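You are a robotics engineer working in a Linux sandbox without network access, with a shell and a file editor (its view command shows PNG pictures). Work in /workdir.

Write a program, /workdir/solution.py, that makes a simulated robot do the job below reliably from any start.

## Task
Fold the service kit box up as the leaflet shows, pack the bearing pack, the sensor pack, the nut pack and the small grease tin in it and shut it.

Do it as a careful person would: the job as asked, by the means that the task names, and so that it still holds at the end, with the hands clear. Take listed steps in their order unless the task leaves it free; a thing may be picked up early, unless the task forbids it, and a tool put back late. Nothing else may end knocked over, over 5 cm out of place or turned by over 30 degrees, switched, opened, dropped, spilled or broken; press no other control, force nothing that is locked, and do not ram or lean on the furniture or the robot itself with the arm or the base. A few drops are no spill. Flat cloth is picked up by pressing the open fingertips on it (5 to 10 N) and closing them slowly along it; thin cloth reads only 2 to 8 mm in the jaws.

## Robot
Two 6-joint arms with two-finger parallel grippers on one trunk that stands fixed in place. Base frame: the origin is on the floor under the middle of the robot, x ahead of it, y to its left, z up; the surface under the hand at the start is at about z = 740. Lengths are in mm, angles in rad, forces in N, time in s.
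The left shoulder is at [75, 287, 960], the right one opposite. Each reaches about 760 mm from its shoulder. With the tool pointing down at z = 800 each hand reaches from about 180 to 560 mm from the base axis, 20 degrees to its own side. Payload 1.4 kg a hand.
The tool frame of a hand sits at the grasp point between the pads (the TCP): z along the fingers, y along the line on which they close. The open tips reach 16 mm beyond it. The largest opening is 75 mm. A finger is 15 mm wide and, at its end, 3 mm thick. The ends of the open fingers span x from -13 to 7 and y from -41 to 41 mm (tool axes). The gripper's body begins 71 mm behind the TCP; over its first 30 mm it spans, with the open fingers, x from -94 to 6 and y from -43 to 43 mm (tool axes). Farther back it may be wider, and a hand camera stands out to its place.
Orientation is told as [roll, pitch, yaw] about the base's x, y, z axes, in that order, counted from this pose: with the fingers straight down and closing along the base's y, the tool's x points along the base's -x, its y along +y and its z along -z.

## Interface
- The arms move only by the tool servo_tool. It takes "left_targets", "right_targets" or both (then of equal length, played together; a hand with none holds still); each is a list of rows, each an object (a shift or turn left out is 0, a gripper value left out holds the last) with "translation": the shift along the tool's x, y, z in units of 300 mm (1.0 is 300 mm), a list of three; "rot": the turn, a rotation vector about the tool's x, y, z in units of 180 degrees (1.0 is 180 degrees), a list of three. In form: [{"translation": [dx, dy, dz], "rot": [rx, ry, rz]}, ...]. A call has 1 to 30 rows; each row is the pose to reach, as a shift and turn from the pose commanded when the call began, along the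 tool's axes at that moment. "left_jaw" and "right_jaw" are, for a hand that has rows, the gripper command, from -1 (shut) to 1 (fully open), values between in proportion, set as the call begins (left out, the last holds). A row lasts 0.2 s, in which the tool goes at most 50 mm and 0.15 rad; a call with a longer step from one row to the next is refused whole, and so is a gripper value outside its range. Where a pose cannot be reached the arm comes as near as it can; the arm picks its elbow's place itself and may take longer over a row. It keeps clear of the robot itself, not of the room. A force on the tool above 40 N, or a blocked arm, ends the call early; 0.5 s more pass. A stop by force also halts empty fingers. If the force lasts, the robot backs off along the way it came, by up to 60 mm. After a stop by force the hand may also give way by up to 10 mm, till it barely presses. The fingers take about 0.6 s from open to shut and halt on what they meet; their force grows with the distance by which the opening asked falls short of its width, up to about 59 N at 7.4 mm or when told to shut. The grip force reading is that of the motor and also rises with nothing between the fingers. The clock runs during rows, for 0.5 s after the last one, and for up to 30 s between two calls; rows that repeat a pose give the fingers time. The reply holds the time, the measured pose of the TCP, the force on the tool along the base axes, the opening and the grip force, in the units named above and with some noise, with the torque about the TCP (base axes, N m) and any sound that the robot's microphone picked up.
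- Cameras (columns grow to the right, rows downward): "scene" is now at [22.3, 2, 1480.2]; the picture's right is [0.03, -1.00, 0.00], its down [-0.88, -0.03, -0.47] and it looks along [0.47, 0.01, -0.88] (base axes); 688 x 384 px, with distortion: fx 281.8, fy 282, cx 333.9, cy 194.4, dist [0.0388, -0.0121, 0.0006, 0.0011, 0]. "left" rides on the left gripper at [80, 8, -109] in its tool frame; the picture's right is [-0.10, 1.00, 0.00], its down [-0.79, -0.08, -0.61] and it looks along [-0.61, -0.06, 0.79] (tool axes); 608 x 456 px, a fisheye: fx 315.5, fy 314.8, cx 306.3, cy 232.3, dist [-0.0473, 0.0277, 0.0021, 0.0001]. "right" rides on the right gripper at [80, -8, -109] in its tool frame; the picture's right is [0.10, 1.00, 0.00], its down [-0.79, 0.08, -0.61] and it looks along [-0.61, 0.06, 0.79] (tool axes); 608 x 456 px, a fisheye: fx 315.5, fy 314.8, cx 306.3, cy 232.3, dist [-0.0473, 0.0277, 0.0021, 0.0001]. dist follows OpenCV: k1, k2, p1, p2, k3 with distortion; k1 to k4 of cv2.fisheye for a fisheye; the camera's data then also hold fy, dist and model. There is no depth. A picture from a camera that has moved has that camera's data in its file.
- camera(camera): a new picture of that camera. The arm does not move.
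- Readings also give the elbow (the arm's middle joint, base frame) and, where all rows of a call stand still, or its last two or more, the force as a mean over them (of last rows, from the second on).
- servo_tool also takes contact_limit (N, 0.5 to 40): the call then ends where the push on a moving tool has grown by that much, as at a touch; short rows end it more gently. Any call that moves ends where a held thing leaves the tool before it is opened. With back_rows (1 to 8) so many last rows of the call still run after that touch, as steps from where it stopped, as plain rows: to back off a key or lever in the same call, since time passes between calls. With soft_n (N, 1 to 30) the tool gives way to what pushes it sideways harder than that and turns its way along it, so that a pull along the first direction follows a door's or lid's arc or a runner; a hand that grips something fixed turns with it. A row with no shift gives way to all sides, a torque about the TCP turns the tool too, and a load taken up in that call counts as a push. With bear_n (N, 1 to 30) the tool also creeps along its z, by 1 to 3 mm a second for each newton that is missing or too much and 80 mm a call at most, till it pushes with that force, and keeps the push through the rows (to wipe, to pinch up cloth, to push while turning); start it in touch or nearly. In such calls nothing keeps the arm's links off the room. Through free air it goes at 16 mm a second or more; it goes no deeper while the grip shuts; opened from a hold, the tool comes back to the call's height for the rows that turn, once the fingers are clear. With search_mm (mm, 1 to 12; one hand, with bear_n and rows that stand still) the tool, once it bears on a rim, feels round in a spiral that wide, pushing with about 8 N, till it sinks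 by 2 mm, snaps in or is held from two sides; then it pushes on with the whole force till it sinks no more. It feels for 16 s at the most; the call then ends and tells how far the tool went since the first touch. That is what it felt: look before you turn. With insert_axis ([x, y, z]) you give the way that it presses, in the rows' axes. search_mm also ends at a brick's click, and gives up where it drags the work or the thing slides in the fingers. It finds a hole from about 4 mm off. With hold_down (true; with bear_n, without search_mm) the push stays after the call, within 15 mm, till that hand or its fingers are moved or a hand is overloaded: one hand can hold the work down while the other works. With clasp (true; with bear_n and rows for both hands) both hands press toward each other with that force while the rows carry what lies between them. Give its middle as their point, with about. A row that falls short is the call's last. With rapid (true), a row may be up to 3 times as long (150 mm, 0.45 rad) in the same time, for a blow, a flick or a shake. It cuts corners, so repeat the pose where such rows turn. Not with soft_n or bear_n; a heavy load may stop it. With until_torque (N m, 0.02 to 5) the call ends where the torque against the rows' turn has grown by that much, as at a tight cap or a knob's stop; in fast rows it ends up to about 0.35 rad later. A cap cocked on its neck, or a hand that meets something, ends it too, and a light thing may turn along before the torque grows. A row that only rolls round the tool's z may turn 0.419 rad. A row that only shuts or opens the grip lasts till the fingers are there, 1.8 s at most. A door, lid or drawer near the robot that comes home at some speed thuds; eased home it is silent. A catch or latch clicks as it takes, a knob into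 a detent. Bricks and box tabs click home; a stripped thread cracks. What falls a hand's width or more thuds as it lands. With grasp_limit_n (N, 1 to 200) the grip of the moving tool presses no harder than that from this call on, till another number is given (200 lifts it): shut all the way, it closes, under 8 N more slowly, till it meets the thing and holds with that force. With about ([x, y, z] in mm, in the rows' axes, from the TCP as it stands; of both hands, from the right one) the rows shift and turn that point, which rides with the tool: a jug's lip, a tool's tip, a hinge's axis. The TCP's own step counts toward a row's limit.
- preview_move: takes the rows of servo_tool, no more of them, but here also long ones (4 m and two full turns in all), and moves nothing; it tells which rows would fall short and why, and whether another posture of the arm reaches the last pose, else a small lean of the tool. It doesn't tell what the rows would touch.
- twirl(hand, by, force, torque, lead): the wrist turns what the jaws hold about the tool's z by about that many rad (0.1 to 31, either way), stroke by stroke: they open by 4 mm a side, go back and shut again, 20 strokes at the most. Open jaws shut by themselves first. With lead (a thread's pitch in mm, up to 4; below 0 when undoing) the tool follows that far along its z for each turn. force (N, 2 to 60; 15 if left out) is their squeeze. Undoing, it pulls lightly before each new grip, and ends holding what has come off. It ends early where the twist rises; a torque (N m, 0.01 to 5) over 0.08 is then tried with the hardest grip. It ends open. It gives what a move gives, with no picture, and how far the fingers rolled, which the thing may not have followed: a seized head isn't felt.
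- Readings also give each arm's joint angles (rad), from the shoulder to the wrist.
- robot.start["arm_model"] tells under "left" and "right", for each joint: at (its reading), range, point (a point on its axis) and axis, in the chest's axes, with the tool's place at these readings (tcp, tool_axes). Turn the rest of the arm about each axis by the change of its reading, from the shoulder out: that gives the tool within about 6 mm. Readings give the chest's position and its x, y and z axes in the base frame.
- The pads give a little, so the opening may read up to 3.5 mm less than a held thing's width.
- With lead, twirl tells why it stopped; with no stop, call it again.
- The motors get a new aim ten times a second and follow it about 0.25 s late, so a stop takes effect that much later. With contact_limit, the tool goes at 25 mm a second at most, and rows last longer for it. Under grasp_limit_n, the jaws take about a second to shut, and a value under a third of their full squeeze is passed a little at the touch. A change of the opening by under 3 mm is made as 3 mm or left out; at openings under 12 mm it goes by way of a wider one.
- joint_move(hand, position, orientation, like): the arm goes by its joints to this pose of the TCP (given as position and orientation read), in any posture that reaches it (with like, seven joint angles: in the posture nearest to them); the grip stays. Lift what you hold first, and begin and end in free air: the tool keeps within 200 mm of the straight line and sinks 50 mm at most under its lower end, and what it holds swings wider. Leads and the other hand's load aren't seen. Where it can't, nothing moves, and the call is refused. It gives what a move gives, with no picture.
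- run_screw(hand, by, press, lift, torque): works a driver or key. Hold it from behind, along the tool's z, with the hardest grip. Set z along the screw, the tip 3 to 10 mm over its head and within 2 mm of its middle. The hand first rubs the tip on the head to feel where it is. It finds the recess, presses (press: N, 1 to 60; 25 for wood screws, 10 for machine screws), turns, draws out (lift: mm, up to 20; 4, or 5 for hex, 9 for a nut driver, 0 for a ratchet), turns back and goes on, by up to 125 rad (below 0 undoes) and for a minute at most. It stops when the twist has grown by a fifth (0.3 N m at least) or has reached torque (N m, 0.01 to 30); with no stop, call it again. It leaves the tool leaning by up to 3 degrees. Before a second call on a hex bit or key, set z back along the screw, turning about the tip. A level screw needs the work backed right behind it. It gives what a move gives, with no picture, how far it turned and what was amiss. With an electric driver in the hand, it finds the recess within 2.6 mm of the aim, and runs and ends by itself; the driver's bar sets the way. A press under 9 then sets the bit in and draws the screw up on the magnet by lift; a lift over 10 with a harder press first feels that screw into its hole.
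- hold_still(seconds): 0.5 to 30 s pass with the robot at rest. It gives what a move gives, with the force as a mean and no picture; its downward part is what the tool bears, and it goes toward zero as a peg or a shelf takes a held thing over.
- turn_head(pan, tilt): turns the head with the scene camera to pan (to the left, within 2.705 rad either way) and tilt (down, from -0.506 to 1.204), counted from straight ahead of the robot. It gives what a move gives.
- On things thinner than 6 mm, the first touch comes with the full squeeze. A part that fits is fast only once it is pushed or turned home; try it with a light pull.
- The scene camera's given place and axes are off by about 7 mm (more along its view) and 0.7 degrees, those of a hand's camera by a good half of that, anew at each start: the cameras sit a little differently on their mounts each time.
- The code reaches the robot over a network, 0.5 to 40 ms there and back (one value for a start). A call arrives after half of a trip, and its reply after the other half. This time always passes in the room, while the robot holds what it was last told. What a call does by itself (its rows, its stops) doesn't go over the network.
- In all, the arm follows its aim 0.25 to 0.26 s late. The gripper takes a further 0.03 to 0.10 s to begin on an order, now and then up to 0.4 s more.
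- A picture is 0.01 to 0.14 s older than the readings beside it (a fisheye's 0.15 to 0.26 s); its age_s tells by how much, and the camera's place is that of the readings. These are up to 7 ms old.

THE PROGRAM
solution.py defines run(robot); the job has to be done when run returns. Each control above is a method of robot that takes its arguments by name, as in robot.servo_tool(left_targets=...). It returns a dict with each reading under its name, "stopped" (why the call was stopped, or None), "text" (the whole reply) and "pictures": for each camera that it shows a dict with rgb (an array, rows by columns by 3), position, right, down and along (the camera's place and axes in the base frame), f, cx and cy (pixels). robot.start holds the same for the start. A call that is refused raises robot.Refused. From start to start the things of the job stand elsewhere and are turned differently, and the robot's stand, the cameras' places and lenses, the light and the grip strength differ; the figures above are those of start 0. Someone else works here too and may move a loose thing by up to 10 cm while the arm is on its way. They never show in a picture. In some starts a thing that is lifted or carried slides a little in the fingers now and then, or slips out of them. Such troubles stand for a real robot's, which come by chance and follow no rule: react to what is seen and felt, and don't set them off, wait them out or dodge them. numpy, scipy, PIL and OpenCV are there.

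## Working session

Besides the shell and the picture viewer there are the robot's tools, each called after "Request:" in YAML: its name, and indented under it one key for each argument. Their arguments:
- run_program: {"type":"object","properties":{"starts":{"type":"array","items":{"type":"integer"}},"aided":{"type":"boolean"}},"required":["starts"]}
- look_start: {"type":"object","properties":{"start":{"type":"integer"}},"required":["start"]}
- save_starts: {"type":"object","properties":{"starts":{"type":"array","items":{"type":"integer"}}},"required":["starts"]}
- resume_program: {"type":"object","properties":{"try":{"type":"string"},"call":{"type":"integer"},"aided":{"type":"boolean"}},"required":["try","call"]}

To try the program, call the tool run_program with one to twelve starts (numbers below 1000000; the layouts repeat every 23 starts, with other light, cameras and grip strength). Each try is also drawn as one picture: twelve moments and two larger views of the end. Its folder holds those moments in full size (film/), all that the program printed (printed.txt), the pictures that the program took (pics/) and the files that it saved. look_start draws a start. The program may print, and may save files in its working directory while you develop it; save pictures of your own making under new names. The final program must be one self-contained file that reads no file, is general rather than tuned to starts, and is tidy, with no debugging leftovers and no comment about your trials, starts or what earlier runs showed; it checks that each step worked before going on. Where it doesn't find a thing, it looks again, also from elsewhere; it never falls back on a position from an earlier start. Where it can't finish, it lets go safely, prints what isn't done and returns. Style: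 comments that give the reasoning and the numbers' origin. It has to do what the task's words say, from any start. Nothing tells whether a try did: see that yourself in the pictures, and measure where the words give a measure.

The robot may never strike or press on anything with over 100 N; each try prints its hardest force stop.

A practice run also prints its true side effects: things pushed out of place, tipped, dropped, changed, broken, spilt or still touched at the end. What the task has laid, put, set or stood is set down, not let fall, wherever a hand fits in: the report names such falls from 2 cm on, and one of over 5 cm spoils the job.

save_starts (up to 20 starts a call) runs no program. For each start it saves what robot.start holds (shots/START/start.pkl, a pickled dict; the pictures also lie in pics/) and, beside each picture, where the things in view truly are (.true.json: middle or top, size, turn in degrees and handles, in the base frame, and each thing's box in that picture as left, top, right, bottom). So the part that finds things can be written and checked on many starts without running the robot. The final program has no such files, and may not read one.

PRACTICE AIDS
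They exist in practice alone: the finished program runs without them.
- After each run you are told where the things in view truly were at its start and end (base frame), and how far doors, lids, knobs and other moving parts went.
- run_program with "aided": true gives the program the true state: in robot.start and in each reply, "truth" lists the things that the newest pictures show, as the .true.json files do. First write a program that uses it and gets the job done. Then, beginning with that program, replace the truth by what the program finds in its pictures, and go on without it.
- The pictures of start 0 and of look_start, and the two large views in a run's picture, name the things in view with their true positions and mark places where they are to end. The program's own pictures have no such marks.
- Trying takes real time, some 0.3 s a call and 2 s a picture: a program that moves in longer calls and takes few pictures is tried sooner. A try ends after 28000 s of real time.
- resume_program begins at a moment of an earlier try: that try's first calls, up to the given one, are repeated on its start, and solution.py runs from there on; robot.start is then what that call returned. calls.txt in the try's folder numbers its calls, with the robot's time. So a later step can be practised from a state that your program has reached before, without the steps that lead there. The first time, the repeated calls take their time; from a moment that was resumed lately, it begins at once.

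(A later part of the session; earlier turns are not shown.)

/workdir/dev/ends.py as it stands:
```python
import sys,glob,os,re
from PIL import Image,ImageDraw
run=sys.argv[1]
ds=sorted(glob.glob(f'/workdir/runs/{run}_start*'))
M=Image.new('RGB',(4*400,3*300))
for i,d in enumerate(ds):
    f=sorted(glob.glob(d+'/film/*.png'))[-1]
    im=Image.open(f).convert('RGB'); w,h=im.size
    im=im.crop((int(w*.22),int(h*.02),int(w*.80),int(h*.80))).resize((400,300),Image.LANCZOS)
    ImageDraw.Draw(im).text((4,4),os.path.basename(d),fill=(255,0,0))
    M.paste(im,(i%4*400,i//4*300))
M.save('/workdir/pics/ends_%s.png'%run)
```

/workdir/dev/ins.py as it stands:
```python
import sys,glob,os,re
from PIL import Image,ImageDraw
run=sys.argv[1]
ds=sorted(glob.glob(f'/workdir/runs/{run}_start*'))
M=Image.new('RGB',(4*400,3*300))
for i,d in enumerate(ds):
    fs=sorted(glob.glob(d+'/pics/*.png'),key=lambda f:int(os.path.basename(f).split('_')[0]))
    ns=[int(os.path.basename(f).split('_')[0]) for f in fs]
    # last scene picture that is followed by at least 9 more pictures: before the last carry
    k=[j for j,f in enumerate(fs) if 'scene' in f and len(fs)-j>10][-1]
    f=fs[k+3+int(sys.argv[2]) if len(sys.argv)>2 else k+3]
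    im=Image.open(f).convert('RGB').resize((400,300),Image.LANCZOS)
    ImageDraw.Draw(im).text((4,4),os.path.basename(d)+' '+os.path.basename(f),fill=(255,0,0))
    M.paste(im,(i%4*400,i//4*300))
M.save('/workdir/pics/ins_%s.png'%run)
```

View /workdir/pics/ins_128.png

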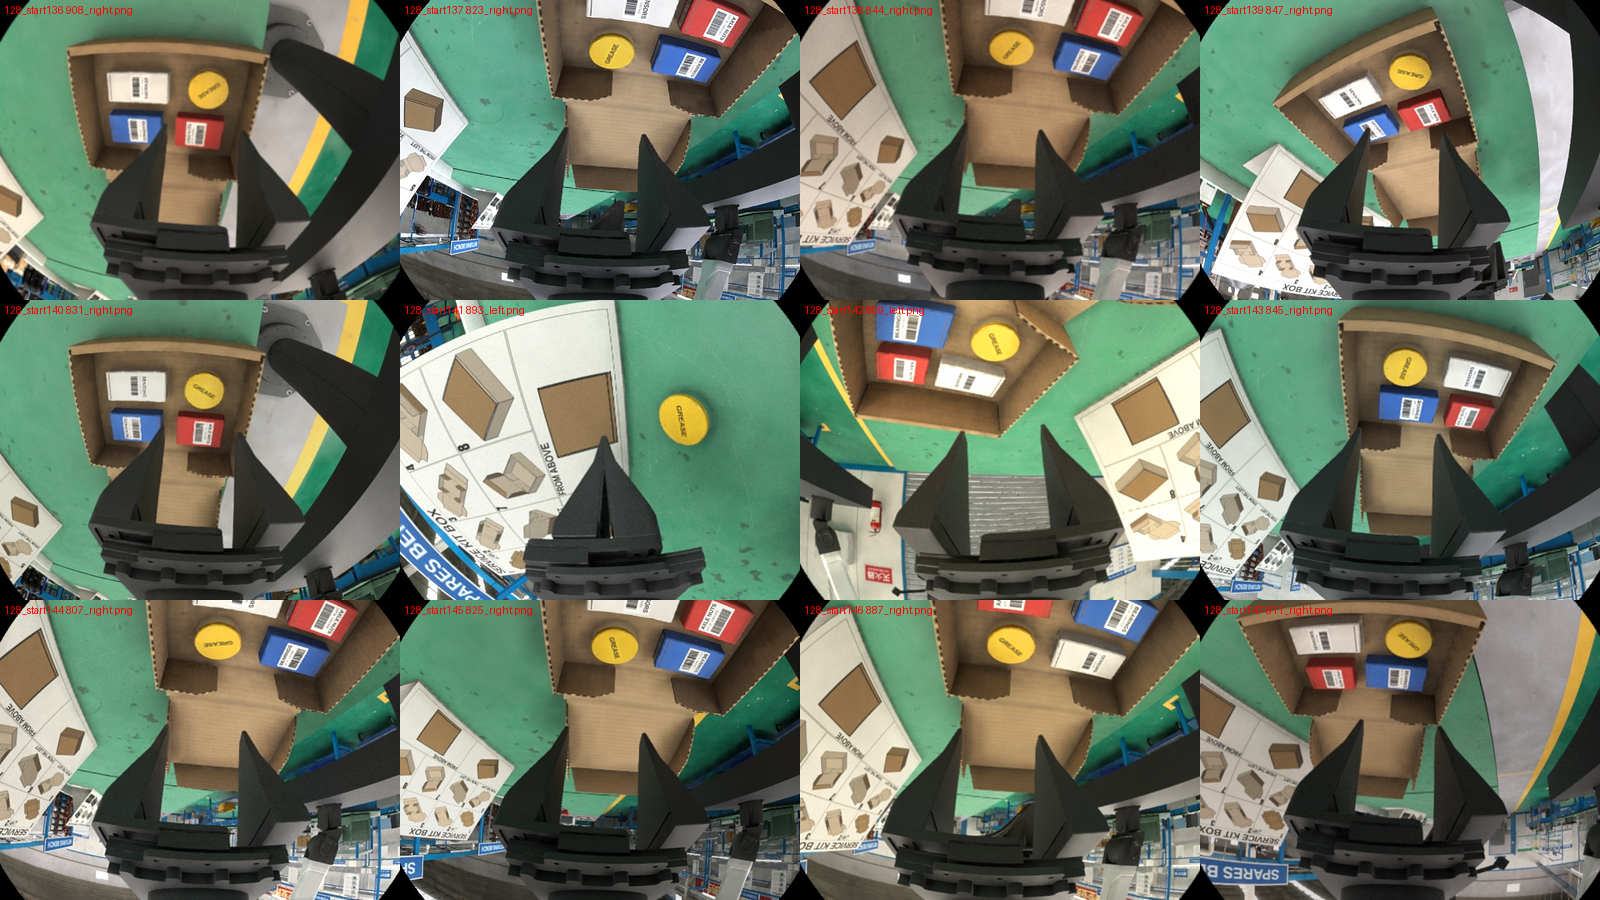

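```bash
cd /workdir; python3 - <<'E'
import glob,os
from PIL import Image,ImageDraw
d='/workdir/runs/128_start141'
fs=sorted(glob.glob(d+'/pics/*.png'),key=lambda f:int(os.path.basename(f).split('_')[0]))[-13:-5]
M=Image.new('RGB',(4*320,2*240))
for i,f in enumerate(fs):
    im=Image.open(f).convert('RGB').resize((320,240)); ImageDraw.Draw(im).text((4,4),os.path.basename(f),fill=(255,0,0)); M.paste(im,(i%4*320,i//4*240))
M.save('/workdir/pics/m.png')
E
grep -n -i "force\b.*stop\|stopped" runs/128_start136/calls.txt runs/128_start147/calls.txt | cut -c1-260 | head; head -5 runs/128_start136/calls.txt | cut -c1-200
```

```text
1 3.4 s servo_tool
2 6.5 s servo_tool
3 7.8 s turn_head
4 7.8 s camera
5 11.8 s servo_tool
```

View /workdir/pics/m.png

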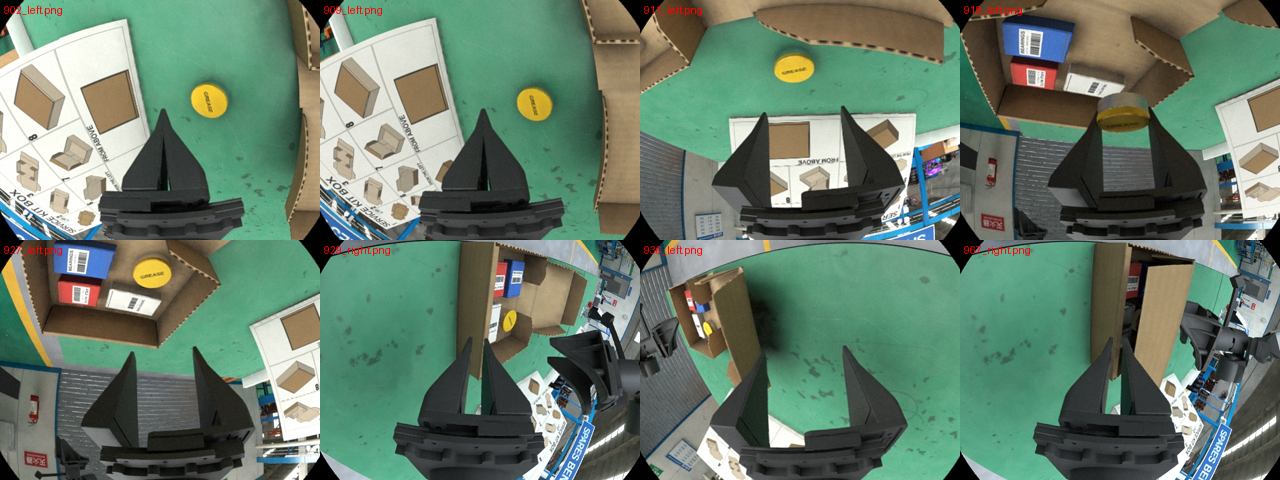

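Request:
run_program:
  starts: [148,149,150,151,152,153,154,155,156,157,158]
  aided: false

```text
start 148: the program ran to its end; ended at 1873 s after 1006 calls; force stops 0; side effects: none; picture: runs/129_start148/film.png
truly, at the start (base frame, mm): service kit box middle [504.0, 282.0, 741.0], turned 2.0 degrees; bearing pack middle [522.0, -9.0, 749.0], turned 102.0 degrees; service kit box inside top [504.0, 284.0, 743.0], turned 2.0 degrees; sensor pack middle [513.0, -180.0, 749.0], turned 59.0 degrees; nut pack middle [393.0, -145.0, 749.0], turned -73.0 degrees; small grease tin middle [435.0, -71.0, 749.0], turned -180.0 degrees; service kit box left front ear middle [391.0, 176.0, 741.0], turned to -0.0 degrees (shut 90.0, open 0.0); service kit box left side middle [387.0, 278.0, 741.0], turned to 0.0 degrees (shut 90.0, open 0.0); service kit box wall top middle [509.0, 151.0, 741.0], turned to -0.0 degrees (shut 90.0, open 0.0); service kit box front wall middle [508.0, 180.0, 741.0], turned to -0.0 degrees (shut 90.0, open 0.0); service kit box inner wall middle [510.0, 123.0, 741.0], turned to -0.0 degrees (shut 90.0, open 0.0); service kit box left back ear middle [384.0, 380.0, 741.0], turned to 0.0 degrees (shut 90.0, open 0.0); service kit box back wall middle [501.0, 384.0, 741.0], turned to -0.0 degrees (shut 90.0, open 0.0); service kit box right front ear middle [625.0, 184.0, 741.0], turned to -0.0 degrees (shut 90.0, open 0.0); service kit box left lid wing middle [391.0, 481.0, 741.0], turned to 0.0 degrees (shut 90.0, open 0.0); service kit box right side middle [621.0, 287.0, 741.0], turned to 0.0 degrees (shut 90.0, open 0.0)
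truly, at the end (base frame, mm): service kit box middle [446.0, -33.0, 741.0], turned -9.0 degrees; service kit box inside top [446.0, -32.0, 743.0], turned -9.0 degrees; service kit box wall top middle [435.0, -106.0, 793.0], turned to 87.6 degrees (shut 90.0, open 0.0); service kit box front wall middle [434.0, -109.0, 767.0], turned to 89.4 degrees (shut 90.0, open 0.0); service kit box inner wall middle [435.0, -102.0, 768.0], turned to 91.6 degrees (shut 90.0, open 0.0); service kit box lid flap middle [436.0, -98.0, 769.0], turned to 86.4 degrees (shut 90.0, open 0.0)
truly, parts that move: service kit box left front ear turns from 90 (shut) to 0 (open) degrees: -0 at the start, -13.9 to 149.1 on the way, 89.6 at the end; service kit box left side turns from 90 (shut) to 0 (open) degrees: 0 at the start, 0 to 142.8 on the way, 89.6 at the end; service kit box wall top turns from 90 (shut) to 0 (open) degrees: -0 at the start, -0.2 to 88.7 on the way, 87.6 at the end; service kit box front wall turns from 90 (shut) to 0 (open) degrees: -0 at the start, -0.5 to 91.7 on the way, 89.4 at the end; service kit box inner wall turns from 90 (shut) to 0 (open) degrees: -0 at the start, -0 to 122 on the way, 91.6 at the end; service kit box left back ear turns from 90 (shut) to 0 (open) degrees: 0 at the start, -14.1 to 150.5 on the way, 89.4 at the end; service kit box back wall turns from 90 (shut) to 0 (open) degrees: -0 at the start, -1.2 to 90.5 on the way, 87.6 at the end; service kit box right front ear turns from 90 (shut) to 0 (open) degrees: -0 at the start, -2.7 to 149.9 on the way, 89.6 at the end
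The box is folded, packed and shut.

start 149: the program ran to its end; ended at 1654 s after 900 calls; force stops 0; side effects: none; picture: runs/129_start149/film.png
truly, at the start (base frame, mm): service kit box middle [329.0, 133.0, 741.0], turned 5.0 degrees; bearing pack middle [429.0, -118.0, 749.0], turned -113.0 degrees; service kit box inside top [329.0, 134.0, 743.0], turned 5.0 degrees; sensor pack middle [558.0, -38.0, 749.0], turned 165.0 degrees; nut pack middle [518.0, -277.0, 749.0], turned -90.0 degrees; small grease tin middle [265.0, -197.0, 749.0], turned 132.0 degrees; service kit box left front ear middle [221.0, 20.0, 741.0], turned to -0.0 degrees (shut 90.0, open 0.0); service kit box front wall middle [338.0, 31.0, 741.0], turned to -0.0 degrees (shut 90.0, open 0.0); service kit box wall top middle [340.0, 2.0, 741.0], turned to -0.0 degrees (shut 90.0, open 0.0); service kit box left side middle [212.0, 123.0, 741.0], turned to -0.0 degrees (shut 90.0, open 0.0); service kit box inner wall middle [343.0, -26.0, 741.0], turned to -0.0 degrees (shut 90.0, open 0.0); service kit box right front ear middle [454.0, 41.0, 741.0], turned to -0.0 degrees (shut 90.0, open 0.0); service kit box left back ear middle [204.0, 224.0, 741.0], turned to 0.0 degrees (shut 90.0, open 0.0); service kit box back wall middle [320.0, 235.0, 741.0], turned to -0.0 degrees (shut 90.0, open 0.0); service kit box right side middle [446.0, 143.0, 741.0], turned to 0.0 degrees (shut 90.0, open 0.0); service kit box right back ear middle [437.0, 244.0, 741.0], turned to 0.0 degrees (shut 90.0, open 0.0)
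truly, at the end (base frame, mm): service kit box middle [409.0, 41.0, 741.0], turned 10.0 degrees; service kit box inside top [408.0, 43.0, 743.0], turned 10.0 degrees; service kit box back wall middle [395.0, 117.0, 767.0], turned to 89.5 degrees (shut 90.0, open 0.0)
truly, parts that move: service kit box left front ear turns from 90 (shut) to 0 (open) degrees: -0 at the start, -11.8 to 149.3 on the way, 89.6 at the end; service kit box front wall turns from 90 (shut) to 0 (open) degrees: -0 at the start, -0.2 to 91.1 on the way, 89.4 at the end; service kit box wall top turns from 90 (shut) to 0 (open) degrees: -0 at the start, -0.2 to 89.9 on the way, 87.9 at the end; service kit box left side turns from 90 (shut) to 0 (open) degrees: -0 at the start, -0 to 141.8 on the way, 90.2 at the end; service kit box inner wall turns from 90 (shut) to 0 (open) degrees: -0 at the start, -0 to 124.4 on the way, 91.3 at the end; service kit box right front ear turns from 90 (shut) to 0 (open) degrees: -0 at the start, -0.4 to 142.2 on the way, 89.6 at the end; service kit box left back ear turns from 90 (shut) to 0 (open) degrees: 0 at the start, -12 to 149.6 on the way, 89.6 at the end; service kit box back wall turns from 90 (shut) to 0 (open) degrees: -0 at the start, -1.2 to 90.5 on the way, 89.5 at the end
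small grease tin: the right hand is held up
The box is folded, packed and shut.

start 150: the program ran to its end; ended at 1674 s after 846 calls; force stops 0; side effects: none; picture: runs/129_start150/film.png
truly, at the start (base frame, mm): service kit box middle [426.0, 207.0, 741.0], turned 10.0 degrees; bearing pack middle [314.0, -142.0, 749.0], turned -99.0 degrees; service kit box inside top [426.0, 208.0, 743.0], turned 10.0 degrees; sensor pack middle [428.0, -252.0, 749.0], turned -5.0 degrees; nut pack middle [494.0, -110.0, 749.0], turned 72.0 degrees; small grease tin middle [303.0, -262.0, 749.0], turned 134.0 degrees; service kit box left front ear middle [329.0, 85.0, 741.0], turned to -0.0 degrees (shut 90.0, open 0.0); service kit box left side middle [311.0, 186.0, 741.0], turned to 0.0 degrees (shut 90.0, open 0.0); service kit box wall top middle [449.0, 77.0, 741.0], turned to -0.0 degrees (shut 90.0, open 0.0); service kit box front wall middle [444.0, 106.0, 741.0], turned to -0.0 degrees (shut 90.0, open 0.0); service kit box inner wall middle [454.0, 49.0, 741.0], turned to -0.0 degrees (shut 90.0, open 0.0); service kit box left back ear middle [293.0, 286.0, 741.0], turned to 0.0 degrees (shut 90.0, open 0.0); service kit box back wall middle [408.0, 307.0, 741.0], turned to -0.0 degrees (shut 90.0, open 0.0); service kit box right front ear middle [559.0, 126.0, 741.0], turned to -0.0 degrees (shut 90.0, open 0.0); service kit box right side middle [541.0, 227.0, 741.0], turned to 0.0 degrees (shut 90.0, open 0.0); service kit box left lid wing middle [285.0, 387.0, 741.0], turned to 0.0 degrees (shut 90.0, open 0.0)
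truly, at the end (base frame, mm): service kit box middle [392.0, 23.0, 741.0], turned 10.0 degrees; service kit box back wall middle [379.0, 100.0, 767.0], turned to 87.6 degrees (shut 90.0, open 0.0)
truly, parts that move: service kit box left front ear turns from 90 (shut) to 0 (open) degrees: -0 at the start, -13.7 to 149 on the way, 89.6 at the end; service kit box left side turns from 90 (shut) to 0 (open) degrees: 0 at the start, 0 to 142.7 on the way, 89.5 at the end; service kit box wall top turns from 90 (shut) to 0 (open) degrees: -0 at the start, -0.3 to 88.7 on the way, 87.4 at the end; service kit box front wall turns from 90 (shut) to 0 (open) degrees: -0 at the start, -0.2 to 91.9 on the way, 89.4 at the end; service kit box inner wall turns from 90 (shut) to 0 (open) degrees: -0 at the start, -0 to 121.7 on the way, 91.8 at the end; service kit box left back ear turns from 90 (shut) to 0 (open) degrees: 0 at the start, -13.9 to 149.3 on the way, 89.4 at the end; service kit box back wall turns from 90 (shut) to 0 (open) degrees: -0 at the start, -1.2 to 90.5 on the way, 87.6 at the end; service kit box right front ear turns from 90 (shut) to 0 (open) degrees: -0 at the start, -3.3 to 141.6 on the way, 89.6 at the end
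The box is folded, packed and shut.

start 151: the program ran to its end; ended at 1808 s after 959 calls; force stops 0; side effects: none; picture: runs/129_start151/film.png
truly, at the start (base frame, mm): service kit box middle [494.0, 169.0, 741.0], turned 6.0 degrees; bearing pack middle [600.0, -197.0, 749.0], turned 53.0 degrees; service kit box inside top [494.0, 170.0, 743.0], turned 6.0 degrees; sensor pack middle [499.0, -220.0, 749.0], turned -80.0 degrees; nut pack middle [595.0, -112.0, 749.0], turned 157.0 degrees; small grease tin middle [395.0, -93.0, 749.0], turned 143.0 degrees; service kit box left side middle [377.0, 156.0, 741.0], turned to 0.0 degrees (shut 90.0, open 0.0); service kit box left front ear middle [388.0, 54.0, 741.0], turned to -0.0 degrees (shut 90.0, open 0.0); service kit box left back ear middle [367.0, 257.0, 741.0], turned to 0.0 degrees (shut 90.0, open 0.0); service kit box front wall middle [505.0, 67.0, 741.0], turned to -0.0 degrees (shut 90.0, open 0.0); service kit box wall top middle [508.0, 38.0, 741.0], turned to -0.0 degrees (shut 90.0, open 0.0); service kit box back wall middle [483.0, 270.0, 741.0], turned to -0.0 degrees (shut 90.0, open 0.0); service kit box inner wall middle [511.0, 10.0, 741.0], turned to -0.0 degrees (shut 90.0, open 0.0); service kit box left lid wing middle [366.0, 358.0, 741.0], turned to 0.0 degrees (shut 90.0, open 0.0); service kit box lid middle [472.0, 367.0, 741.0], turned to 0.0 degrees (shut 90.0, open 0.0); service kit box right side middle [610.0, 181.0, 741.0], turned to 0.0 degrees (shut 90.0, open 0.0)
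truly, at the end (base frame, mm): service kit box middle [442.0, -47.0, 741.0], turned -11.0 degrees; service kit box inside top [442.0, -46.0, 743.0], turned -11.0 degrees; service kit box wall top middle [428.0, -120.0, 793.0], turned to 87.7 degrees (shut 90.0, open 0.0); service kit box front wall middle [428.0, -123.0, 767.0], turned to 89.4 degrees (shut 90.0, open 0.0); service kit box inner wall middle [429.0, -116.0, 768.0], turned to 91.5 degrees (shut 90.0, open 0.0); service kit box lid flap middle [430.0, -111.0, 771.0], turned to 87.1 degrees (shut 90.0, open 0.0)
truly, parts that move: service kit box left side turns from 90 (shut) to 0 (open) degrees: 0 at the start, 0 to 144.3 on the way, 89.6 at the end; service kit box left front ear turns from 90 (shut) to 0 (open) degrees: -0 at the start, -18.1 to 149.4 on the way, 89.6 at the end; service kit box left back ear turns from 90 (shut) to 0 (open) degrees: 0 at the start, -18.4 to 150.5 on the way, 89.4 at the end; service kit box front wall turns from 90 (shut) to 0 (open) degrees: -0 at the start, -0.1 to 92.7 on the way, 89.4 at the end; service kit box wall top turns from 90 (shut) to 0 (open) degrees: -0 at the start, -0.1 to 89.4 on the way, 87.7 at the end; service kit box back wall turns from 90 (shut) to 0 (open) degrees: -0 at the start, -0.9 to 90.6 on the way, 87.5 at the end; service kit box inner wall turns from 90 (shut) to 0 (open) degrees: -0 at the start, -0 to 121.3 on the way, 91.5 at the end; service kit box left lid wing turns from 90 (shut) to 0 (open) degrees: 0 at the start, 0 to 155.4 on the way, 92.7 at the end
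sensor pack: it is not held
The box is folded, packed and shut.

start 152: the program ran to its end; ended at 1587 s after 844 calls; force stops 0; side effects: none; picture: runs/129_start152/film.png
truly, at the start (base frame, mm): service kit box middle [474.0, 154.0, 741.0], turned 19.0 degrees; bearing pack middle [577.0, -271.0, 749.0], turned 104.0 degrees; service kit box inside top [474.0, 156.0, 743.0], turned 19.0 degrees; sensor pack middle [519.0, -126.0, 749.0], turned -30.0 degrees; nut pack middle [617.0, -90.0, 749.0], turned -51.0 degrees; small grease tin middle [349.0, -180.0, 749.0], turned -100.0 degrees; service kit box left side middle [364.0, 116.0, 741.0], turned to 0.0 degrees (shut 90.0, open 0.0); service kit box left back ear middle [331.0, 212.0, 741.0], turned to 0.0 degrees (shut 90.0, open 0.0); service kit box left front ear middle [397.0, 19.0, 741.0], turned to -0.0 degrees (shut 90.0, open 0.0); service kit box left lid wing middle [308.0, 311.0, 741.0], turned to 0.0 degrees (shut 90.0, open 0.0); service kit box back wall middle [441.0, 251.0, 741.0], turned to -0.0 degrees (shut 90.0, open 0.0); service kit box front wall middle [508.0, 57.0, 741.0], turned to -0.0 degrees (shut 90.0, open 0.0); service kit box wall top middle [517.0, 30.0, 741.0], turned to -0.0 degrees (shut 90.0, open 0.0); service kit box inner wall middle [527.0, 3.0, 741.0], turned to -0.0 degrees (shut 90.0, open 0.0); service kit box lid middle [409.0, 342.0, 741.0], turned to 0.0 degrees (shut 90.0, open 0.0); service kit box right side middle [585.0, 192.0, 741.0], turned to 0.0 degrees (shut 90.0, open 0.0)
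truly, at the end (base frame, mm): service kit box middle [403.0, 20.0, 741.0], turned 16.0 degrees; service kit box inside top [403.0, 22.0, 743.0], turned 16.0 degrees; nut pack middle [365.0, -15.0, 752.0], turned -74.0 degrees; service kit box back wall middle [382.0, 95.0, 767.0], turned to 87.6 degrees (shut 90.0, open 0.0)
truly, parts that move: service kit box left side turns from 90 (shut) to 0 (open) degrees: 0 at the start, 0 to 145 on the way, 89.5 at the end; service kit box left back ear turns from 90 (shut) to 0 (open) degrees: 0 at the start, -20 to 150.1 on the way, 89.4 at the end; service kit box left front ear turns from 90 (shut) to 0 (open) degrees: -0 at the start, -19.7 to 149.2 on the way, 89.6 at the end; service kit box left lid wing turns from 90 (shut) to 0 (open) degrees: 0 at the start, 0 to 157.9 on the way, 93.8 at the end; service kit box back wall turns from 90 (shut) to 0 (open) degrees: -0 at the start, -1.1 to 90.5 on the way, 87.6 at the end; service kit box front wall turns from 90 (shut) to 0 (open) degrees: -0 at the start, -1.2 to 93.2 on the way, 89.4 at the end; service kit box wall top turns from 90 (shut) to 0 (open) degrees: -0 at the start, -0.2 to 88.8 on the way, 87.9 at the end; service kit box inner wall turns from 90 (shut) to 0 (open) degrees: -0 at the start, -0 to 122.9 on the way, 91.2 at the end
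The box is folded, packed and shut.

start 153: the program ran to its end; ended at 1801 s after 926 calls; force stops 0; side effects: none; picture: runs/129_start153/film.png
truly, at the start (base frame, mm): service kit box middle [555.0, 146.0, 741.0], turned 37.0 degrees; bearing pack middle [614.0, -122.0, 749.0], turned 105.0 degrees; service kit box inside top [554.0, 147.0, 743.0], turned 37.0 degrees; sensor pack middle [524.0, -108.0, 749.0], turned 12.0 degrees; nut pack middle [429.0, -121.0, 749.0], turned 7.0 degrees; small grease tin middle [369.0, -261.0, 749.0], turned -106.0 degrees; service kit box left back ear middle [400.0, 156.0, 741.0], turned to 0.0 degrees (shut 90.0, open 0.0); service kit box left side middle [461.0, 75.0, 741.0], turned to 0.0 degrees (shut 90.0, open 0.0); service kit box left lid wing middle [347.0, 243.0, 741.0], turned to 0.0 degrees (shut 90.0, open 0.0); service kit box left front ear middle [524.0, -7.0, 741.0], turned to -0.0 degrees (shut 90.0, open 0.0); service kit box back wall middle [493.0, 227.0, 741.0], turned to -0.0 degrees (shut 90.0, open 0.0); service kit box lid middle [434.0, 304.0, 741.0], turned to 0.0 degrees (shut 90.0, open 0.0); service kit box lid flap middle [378.0, 378.0, 741.0], turned to 0.0 degrees (shut 90.0, open 0.0); service kit box front wall middle [617.0, 64.0, 741.0], turned to -0.0 degrees (shut 90.0, open 0.0); service kit box wall top middle [634.0, 41.0, 741.0], turned to -0.0 degrees (shut 90.0, open 0.0); service kit box inner wall middle [651.0, 19.0, 741.0], turned to -0.0 degrees (shut 90.0, open 0.0)
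truly, at the end (base frame, mm): service kit box middle [406.0, 43.0, 741.0], turned -10.0 degrees; service kit box left back ear middle [356.0, 126.0, 767.0], turned to 89.6 degrees (shut 90.0, open 0.0); service kit box back wall middle [419.0, 118.0, 767.0], turned to 89.9 degrees (shut 90.0, open 0.0)
truly, parts that move: service kit box left back ear turns from 90 (shut) to 0 (open) degrees: 0 at the start, -10.7 to 149.7 on the way, 89.6 at the end; service kit box left side turns from 90 (shut) to 0 (open) degrees: 0 at the start, 0 to 141.2 on the way, 89.5 at the end; service kit box left lid wing turns from 90 (shut) to 0 (open) degrees: 0 at the start, 0 to 155.7 on the way, 92.6 at the end; service kit box left front ear turns from 90 (shut) to 0 (open) degrees: -0 at the start, -10.5 to 148.9 on the way, 89.6 at the end; service kit box back wall turns from 90 (shut) to 0 (open) degrees: -0 at the start, -1.1 to 90.5 on the way, 89.9 at the end; service kit box lid turns from 90 (shut) to 0 (open) degrees: 0 at the start, -8.4 to 92.7 on the way, 92.7 at the end; service kit box lid flap turns from 90 (shut) to 0 (open) degrees: 0 at the start, 0 to 117.8 on the way, 87.5 at the end; service kit box front wall turns from 90 (shut) to 0 (open) degrees: -0 at the start, -0.2 to 91.6 on the way, 89.4 at the end
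The box is folded, packed and shut.

start 154: the program ran to its end; ended at 1812 s after 991 calls; force stops 0; side effects: none; picture: runs/129_start154/film.png
truly, at the start (base frame, mm): service kit box middle [425.0, 211.0, 741.0], turned -14.0 degrees; bearing pack middle [505.0, -7.0, 749.0], turned -131.0 degrees; service kit box inside top [426.0, 213.0, 743.0], turned -14.0 degrees; sensor pack middle [410.0, -41.0, 749.0], turned 94.0 degrees; nut pack middle [402.0, -110.0, 749.0], turned -57.0 degrees; small grease tin middle [707.0, -69.0, 749.0], turned 0.0 degrees; service kit box left side middle [311.0, 239.0, 741.0], turned to -0.0 degrees (shut 90.0, open 0.0); service kit box left back ear middle [335.0, 338.0, 741.0], turned to 0.0 degrees (shut 90.0, open 0.0); service kit box back wall middle [449.0, 311.0, 741.0], turned to -0.0 degrees (shut 90.0, open 0.0); service kit box left front ear middle [287.0, 139.0, 741.0], turned to -0.0 degrees (shut 90.0, open 0.0); service kit box front wall middle [401.0, 112.0, 741.0], turned to -0.0 degrees (shut 90.0, open 0.0); service kit box left lid wing middle [369.0, 433.0, 741.0], turned to 0.0 degrees (shut 90.0, open 0.0); service kit box lid middle [472.0, 405.0, 741.0], turned to 0.0 degrees (shut 90.0, open 0.0); service kit box wall top middle [394.0, 84.0, 741.0], turned to -0.0 degrees (shut 90.0, open 0.0); service kit box right side middle [539.0, 184.0, 741.0], turned to 0.0 degrees (shut 90.0, open 0.0); service kit box right back ear middle [563.0, 283.0, 741.0], turned to 0.0 degrees (shut 90.0, open 0.0)
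truly, at the end (base frame, mm): service kit box middle [397.0, 18.0, 741.0], turned -11.0 degrees; service kit box inside top [397.0, 19.0, 743.0], turned -11.0 degrees; service kit box left back ear middle [349.0, 102.0, 767.0], turned to 89.4 degrees (shut 90.0, open 0.0); service kit box back wall middle [411.0, 94.0, 767.0], turned to 87.6 degrees (shut 90.0, open 0.0)
truly, parts that move: service kit box left side turns from 90 (shut) to 0 (open) degrees: -0 at the start, -0 to 140.8 on the way, 89.7 at the end; service kit box left back ear turns from 90 (shut) to 0 (open) degrees: 0 at the start, -9.8 to 149.6 on the way, 89.4 at the end; service kit box back wall turns from 90 (shut) to 0 (open) degrees: -0 at the start, -1.2 to 90.5 on the way, 87.6 at the end; service kit box left front ear turns from 90 (shut) to 0 (open) degrees: -0 at the start, -9.6 to 149.3 on the way, 89.6 at the end; service kit box front wall turns from 90 (shut) to 0 (open) degrees: -0 at the start, -0.1 to 91.8 on the way, 89.4 at the end; service kit box left lid wing turns from 90 (shut) to 0 (open) degrees: 0 at the start, 0 to 161 on the way, 95.6 at the end; service kit box lid turns from 90 (shut) to 0 (open) degrees: 0 at the start, -8.5 to 93.6 on the way, 93.6 at the end; service kit box wall top turns from 90 (shut) to 0 (open) degrees: -0 at the start, -0.1 to 90.4 on the way, 88.1 at the end
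pinch of the side-: the hand was stopped
The box is folded, packed and shut.

start 155: the program ran to its end; ended at 1772 s after 932 calls; force stops 1, the hardest at 40 N; side effects: none; picture: runs/129_start155/film.png
truly, at the start (base frame, mm): service kit box middle [366.0, 372.0, 741.0], turned 33.0 degrees; bearing pack middle [405.0, -175.0, 749.0], turned 107.0 degrees; service kit box inside top [365.0, 374.0, 743.0], turned 33.0 degrees; sensor pack middle [287.0, -4.0, 749.0], turned 92.0 degrees; nut pack middle [381.0, 75.0, 749.0], turned 109.0 degrees; small grease tin middle [296.0, -136.0, 749.0], turned 21.0 degrees; service kit box left side middle [268.0, 308.0, 741.0], turned to 0.0 degrees (shut 90.0, open 0.0); service kit box left front ear middle [325.0, 222.0, 741.0], turned to -0.0 degrees (shut 90.0, open 0.0); service kit box left back ear middle [212.0, 393.0, 741.0], turned to 0.0 degrees (shut 90.0, open 0.0); service kit box front wall middle [422.0, 287.0, 741.0], turned to -0.0 degrees (shut 90.0, open 0.0); service kit box back wall middle [309.0, 458.0, 741.0], turned to -0.0 degrees (shut 90.0, open 0.0); service kit box wall top middle [438.0, 263.0, 741.0], turned to -0.0 degrees (shut 90.0, open 0.0); service kit box inner wall middle [454.0, 239.0, 741.0], turned to -0.0 degrees (shut 90.0, open 0.0); service kit box left lid wing middle [165.0, 482.0, 741.0], turned to 0.0 degrees (shut 90.0, open 0.0); service kit box lid middle [256.0, 539.0, 741.0], turned to -0.0 degrees (shut 90.0, open 0.0); service kit box right side middle [463.0, 437.0, 741.0], turned to -0.0 degrees (shut 90.0, open 0.0)
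truly, at the end (base frame, mm): service kit box middle [404.0, 31.0, 741.0], turned 10.0 degrees; service kit box back wall middle [391.0, 108.0, 767.0], turned to 87.6 degrees (shut 90.0, open 0.0); service kit box left back ear middle [329.0, 93.0, 767.0], turned to 89.4 degrees (shut 90.0, open 0.0)
truly, parts that move: service kit box left side turns from 90 (shut) to 0 (open) degrees: 0 at the start, 0 to 140.8 on the way, 89.6 at the end; service kit box left front ear turns from 90 (shut) to 0 (open) degrees: -0 at the start, -9.7 to 150.9 on the way, 89.6 at the end; service kit box left back ear turns from 90 (shut) to 0 (open) degrees: 0 at the start, -9.9 to 150.2 on the way, 89.4 at the end; service kit box front wall turns from 90 (shut) to 0 (open) degrees: -0 at the start, -0.2 to 91.1 on the way, 89.4 at the end; service kit box back wall turns from 90 (shut) to 0 (open) degrees: -0 at the start, -1.1 to 90.5 on the way, 87.6 at the end; service kit box wall top turns from 90 (shut) to 0 (open) degrees: -0 at the start, -0.3 to 88.7 on the way, 88.2 at the end; service kit box inner wall turns from 90 (shut) to 0 (open) degrees: -0 at the start, -0 to 122.3 on the way, 91 at the end; service kit box left lid wing turns from 90 (shut) to 0 (open) degrees: 0 at the start, 0 to 159.9 on the way, 94.9 at the end
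pinch of the side+: the hand was stopped
The box is folded, packed and shut.

start 156: the program ran to its end; ended at 1820 s after 973 calls; force stops 0; side effects: none; picture: runs/129_start156/film.png
truly, at the start (base frame, mm): service kit box middle [402.0, 145.0, 741.0], turned -36.0 degrees; bearing pack middle [445.0, -81.0, 749.0], turned 31.0 degrees; service kit box inside top [403.0, 147.0, 743.0], turned -36.0 degrees; sensor pack middle [310.0, -74.0, 749.0], turned -89.0 degrees; nut pack middle [347.0, -147.0, 749.0], turned -134.0 degrees; small grease tin middle [538.0, -173.0, 749.0], turned 74.0 degrees; service kit box front wall middle [343.0, 62.0, 741.0], turned to -0.0 degrees (shut 90.0, open 0.0); service kit box left front ear middle [247.0, 130.0, 741.0], turned to -0.0 degrees (shut 90.0, open 0.0); service kit box wall top middle [326.0, 39.0, 741.0], turned to -0.0 degrees (shut 90.0, open 0.0); service kit box inner wall middle [309.0, 16.0, 741.0], turned to -0.0 degrees (shut 90.0, open 0.0); service kit box left side middle [307.0, 214.0, 741.0], turned to 0.0 degrees (shut 90.0, open 0.0); service kit box right front ear middle [438.0, -6.0, 741.0], turned to -0.0 degrees (shut 90.0, open 0.0); service kit box right side middle [497.0, 77.0, 741.0], turned to 0.0 degrees (shut 90.0, open 0.0); service kit box back wall middle [462.0, 229.0, 741.0], turned to -0.0 degrees (shut 90.0, open 0.0); service kit box left back ear middle [366.0, 296.0, 741.0], turned to 0.0 degrees (shut 90.0, open 0.0); service kit box right back ear middle [556.0, 160.0, 741.0], turned to 0.0 degrees (shut 90.0, open 0.0)
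truly, at the end (base frame, mm): service kit box middle [406.0, 29.0, 741.0], turned 10.0 degrees; service kit box inside top [406.0, 31.0, 743.0], turned 10.0 degrees; nut pack middle [367.0, 0.0, 752.0], turned 100.0 degrees; service kit box back wall middle [392.0, 106.0, 767.0], turned to 87.5 degrees (shut 90.0, open 0.0); service kit box left back ear middle [331.0, 90.0, 767.0], turned to 89.4 degrees (shut 90.0, open 0.0)
truly, parts that move: service kit box front wall turns from 90 (shut) to 0 (open) degrees: -0 at the start, -0.1 to 90.6 on the way, 89.4 at the end; service kit box left front ear turns from 90 (shut) to 0 (open) degrees: -0 at the start, -24.1 to 149.5 on the way, 89.6 at the end; service kit box wall top turns from 90 (shut) to 0 (open) degrees: -0 at the start, -0.2 to 89.9 on the way, 88.4 at the end; service kit box inner wall turns from 90 (shut) to 0 (open) degrees: -0 at the start, -0 to 124 on the way, 90.8 at the end; service kit box left side turns from 90 (shut) to 0 (open) degrees: 0 at the start, 0 to 146.5 on the way, 89.7 at the end; service kit box right front ear turns from 90 (shut) to 0 (open) degrees: -0 at the start, -6 to 149.5 on the way, 89.6 at the end; service kit box right side turns from 90 (shut) to 0 (open) degrees: 0 at the start, 0 to 137.5 on the way, 89.6 at the end; service kit box back wall turns from 90 (shut) to 0 (open) degrees: -0 at the start, -1.1 to 90.5 on the way, 87.5 at the end
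lift of the back: the hand was stopped
The box is folded, packed and shut.

start 157: the program ran to its end; ended at 1647 s after 840 calls; force stops 0; side effects: none; picture: runs/129_start157/film.png
truly, at the start (base frame, mm): service kit box middle [447.0, 259.0, 741.0], turned 3.0 degrees; bearing pack middle [364.0, -80.0, 749.0], turned 26.0 degrees; service kit box inside top [447.0, 261.0, 743.0], turned 3.0 degrees; sensor pack middle [301.0, 28.0, 749.0], turned 9.0 degrees; nut pack middle [527.0, -42.0, 749.0], turned -133.0 degrees; small grease tin middle [389.0, -230.0, 749.0], turned 67.0 degrees; service kit box left front ear middle [335.0, 151.0, 741.0], turned to -0.0 degrees (shut 90.0, open 0.0); service kit box left side middle [330.0, 253.0, 741.0], turned to 0.0 degrees (shut 90.0, open 0.0); service kit box inner wall middle [454.0, 100.0, 741.0], turned to -0.0 degrees (shut 90.0, open 0.0); service kit box wall top middle [453.0, 128.0, 741.0], turned to -0.0 degrees (shut 90.0, open 0.0); service kit box left back ear middle [325.0, 355.0, 741.0], turned to 0.0 degrees (shut 90.0, open 0.0); service kit box front wall middle [452.0, 157.0, 741.0], turned to -0.0 degrees (shut 90.0, open 0.0); service kit box back wall middle [442.0, 361.0, 741.0], turned to -0.0 degrees (shut 90.0, open 0.0); service kit box left lid wing middle [331.0, 456.0, 741.0], turned to 0.0 degrees (shut 90.0, open 0.0); service kit box right front ear middle [568.0, 162.0, 741.0], turned to -0.0 degrees (shut 90.0, open 0.0); service kit box right side middle [564.0, 265.0, 741.0], turned to 0.0 degrees (shut 90.0, open 0.0)
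truly, at the end (base frame, mm): service kit box middle [405.0, 41.0, 741.0], turned -12.0 degrees; service kit box left back ear middle [358.0, 126.0, 767.0], turned to 89.4 degrees (shut 90.0, open 0.0); service kit box back wall middle [421.0, 117.0, 767.0], turned to 87.5 degrees (shut 90.0, open 0.0)
truly, parts that move: service kit box left front ear turns from 90 (shut) to 0 (open) degrees: -0 at the start, -15.2 to 149.5 on the way, 89.6 at the end; service kit box left side turns from 90 (shut) to 0 (open) degrees: 0 at the start, 0 to 143.4 on the way, 89.5 at the end; service kit box inner wall turns from 90 (shut) to 0 (open) degrees: -0 at the start, -0 to 120.6 on the way, 89.5 at the end; service kit box wall top turns from 90 (shut) to 0 (open) degrees: -0 at the start, -0.1 to 91.3 on the way, 89.7 at the end; service kit box left back ear turns from 90 (shut) to 0 (open) degrees: 0 at the start, -15.8 to 149.9 on the way, 89.4 at the end; service kit box front wall turns from 90 (shut) to 0 (open) degrees: -0 at the start, -0.1 to 91.5 on the way, 89.4 at the end; service kit box back wall turns from 90 (shut) to 0 (open) degrees: -0 at the start, -1.2 to 90.5 on the way, 87.5 at the end; service kit box left lid wing turns from 90 (shut) to 0 (open) degrees: 0 at the start, 0 to 158.9 on the way, 94.3 at the end
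The box is folded, packed and shut.

start 158: the program ran to its end; ended at 1640 s after 881 calls; force stops 0; side effects: none; picture: runs/129_start158/film.png
truly, at the start (base frame, mm): service kit box middle [485.0, 268.0, 741.0], turned 32.0 degrees; bearing pack middle [404.0, -220.0, 749.0], turned 30.0 degrees; service kit box inside top [484.0, 270.0, 743.0], turned 32.0 degrees; sensor pack middle [617.0, -124.0, 749.0], turned 88.0 degrees; nut pack middle [374.0, 9.0, 749.0], turned 128.0 degrees; small grease tin middle [528.0, -126.0, 749.0], turned 60.0 degrees; service kit box left side middle [385.0, 206.0, 741.0], turned to 0.0 degrees (shut 90.0, open 0.0); service kit box left back ear middle [332.0, 293.0, 741.0], turned to 0.0 degrees (shut 90.0, open 0.0); service kit box left front ear middle [440.0, 119.0, 741.0], turned to -0.0 degrees (shut 90.0, open 0.0); service kit box back wall middle [431.0, 355.0, 741.0], turned to -0.0 degrees (shut 90.0, open 0.0); service kit box front wall middle [539.0, 181.0, 741.0], turned to -0.0 degrees (shut 90.0, open 0.0); service kit box left lid wing middle [288.0, 384.0, 741.0], turned to 0.0 degrees (shut 90.0, open 0.0); service kit box wall top middle [554.0, 157.0, 741.0], turned to -0.0 degrees (shut 90.0, open 0.0); service kit box inner wall middle [569.0, 133.0, 741.0], turned to -0.0 degrees (shut 90.0, open 0.0); service kit box lid middle [380.0, 437.0, 741.0], turned to -0.0 degrees (shut 90.0, open 0.0); service kit box right side middle [584.0, 330.0, 741.0], turned to -0.0 degrees (shut 90.0, open 0.0)
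truly, at the end (base frame, mm): service kit box middle [403.0, 12.0, 741.0], turned -11.0 degrees; service kit box left back ear middle [355.0, 96.0, 767.0], turned to 89.4 degrees (shut 90.0, open 0.0)
truly, parts that move: service kit box left side turns from 90 (shut) to 0 (open) degrees: 0 at the start, 0 to 144.1 on the way, 89.5 at the end; service kit box left back ear turns from 90 (shut) to 0 (open) degrees: 0 at the start, -18 to 149.7 on the way, 89.4 at the end; service kit box left front ear turns from 90 (shut) to 0 (open) degrees: -0 at the start, -17.7 to 149.7 on the way, 89.6 at the end; service kit box back wall turns from 90 (shut) to 0 (open) degrees: -0 at the start, -1 to 90.5 on the way, 87.6 at the end; service kit box front wall turns from 90 (shut) to 0 (open) degrees: -0 at the start, -2.1 to 91 on the way, 89.4 at the end; service kit box left lid wing turns from 90 (shut) to 0 (open) degrees: 0 at the start, 0 to 163.6 on the way, 97.3 at the end; service kit box wall top turns from 90 (shut) to 0 (open) degrees: -0 at the start, -0.3 to 88.5 on the way, 86.9 at the end; service kit box inner wall turns from 90 (shut) to 0 (open) degrees: -0 at the start, -0 to 124.6 on the way, 92.3 at the end
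The box is folded, packed and shut.
```

```bash
cd /workdir; python3 dev/ends.py 129; python3 dev/ins.py 129
```

```text
(no output)
```

View /workdir/pics/ends_129.png

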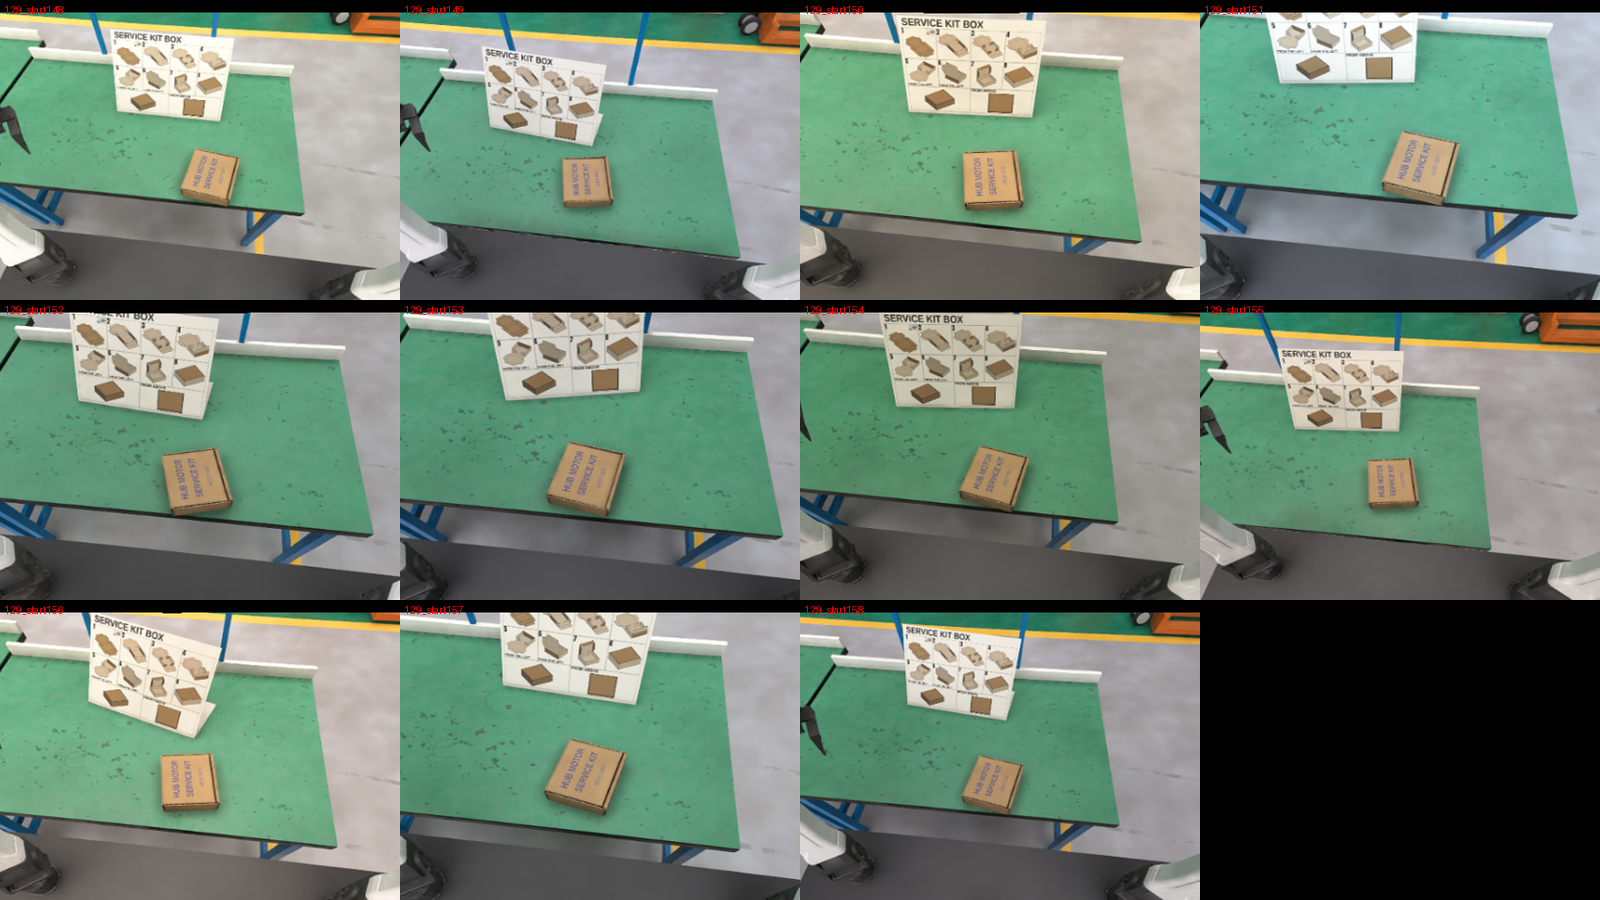

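View /workdir/pics/ins_129.png

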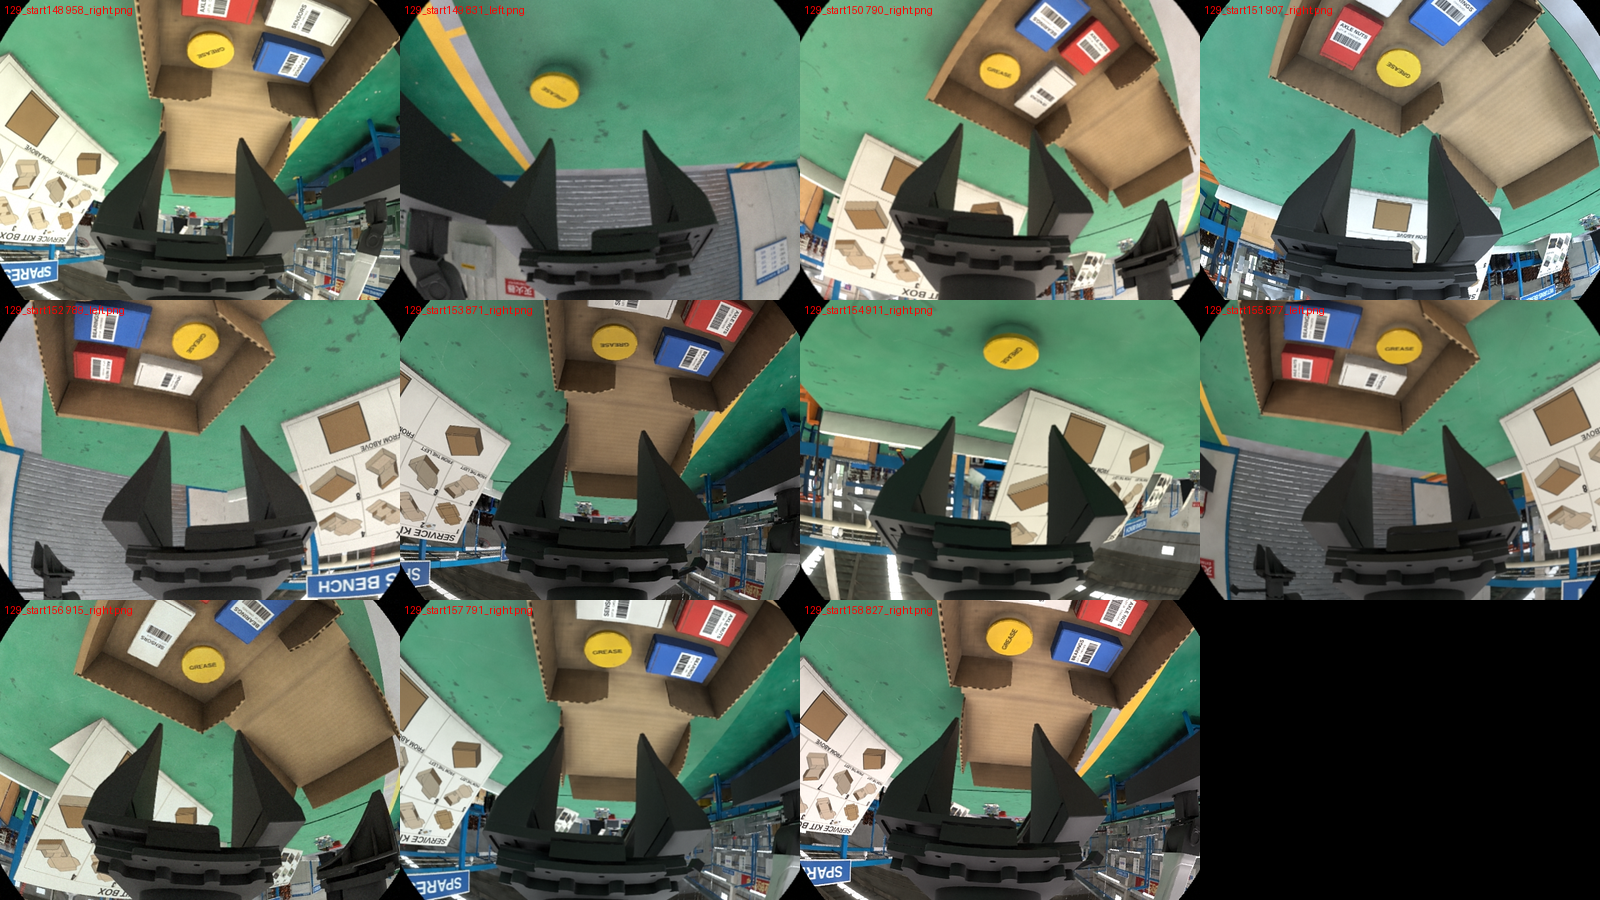

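```bash
cd /workdir; python3 - <<'E'
import glob,os
from PIL import Image,ImageDraw
M=Image.new('RGB',(6*264,4*198))
for r,s in enumerate((149,154)):
    d=f'/workdir/runs/129_start{s}'
    fs=sorted(glob.glob(d+'/pics/*.png'),key=lambda f:int(os.path.basename(f).split('_')[0]))[-19:-7]
    for i,f in enumerate(fs):
        im=Image.open(f).convert('RGB').resize((264,198)); ImageDraw.Draw(im).text((4,4),f'{s} '+os.path.basename(f),fill=(255,0,0)); M.paste(im,(i%6*264,(2*r+i//6)*198))
M.save('/workdir/pics/m.png')
E
grep -v "servo_tool$\|camera$\|hold_still$\|turn_head$" runs/12[89]_start*/calls.txt | cut -c1-200 | head -30
```

```text
runs/129_start154/calls.txt:88 166.1 s joint_move
runs/129_start156/calls.txt:744 1491.0 s joint_move
```

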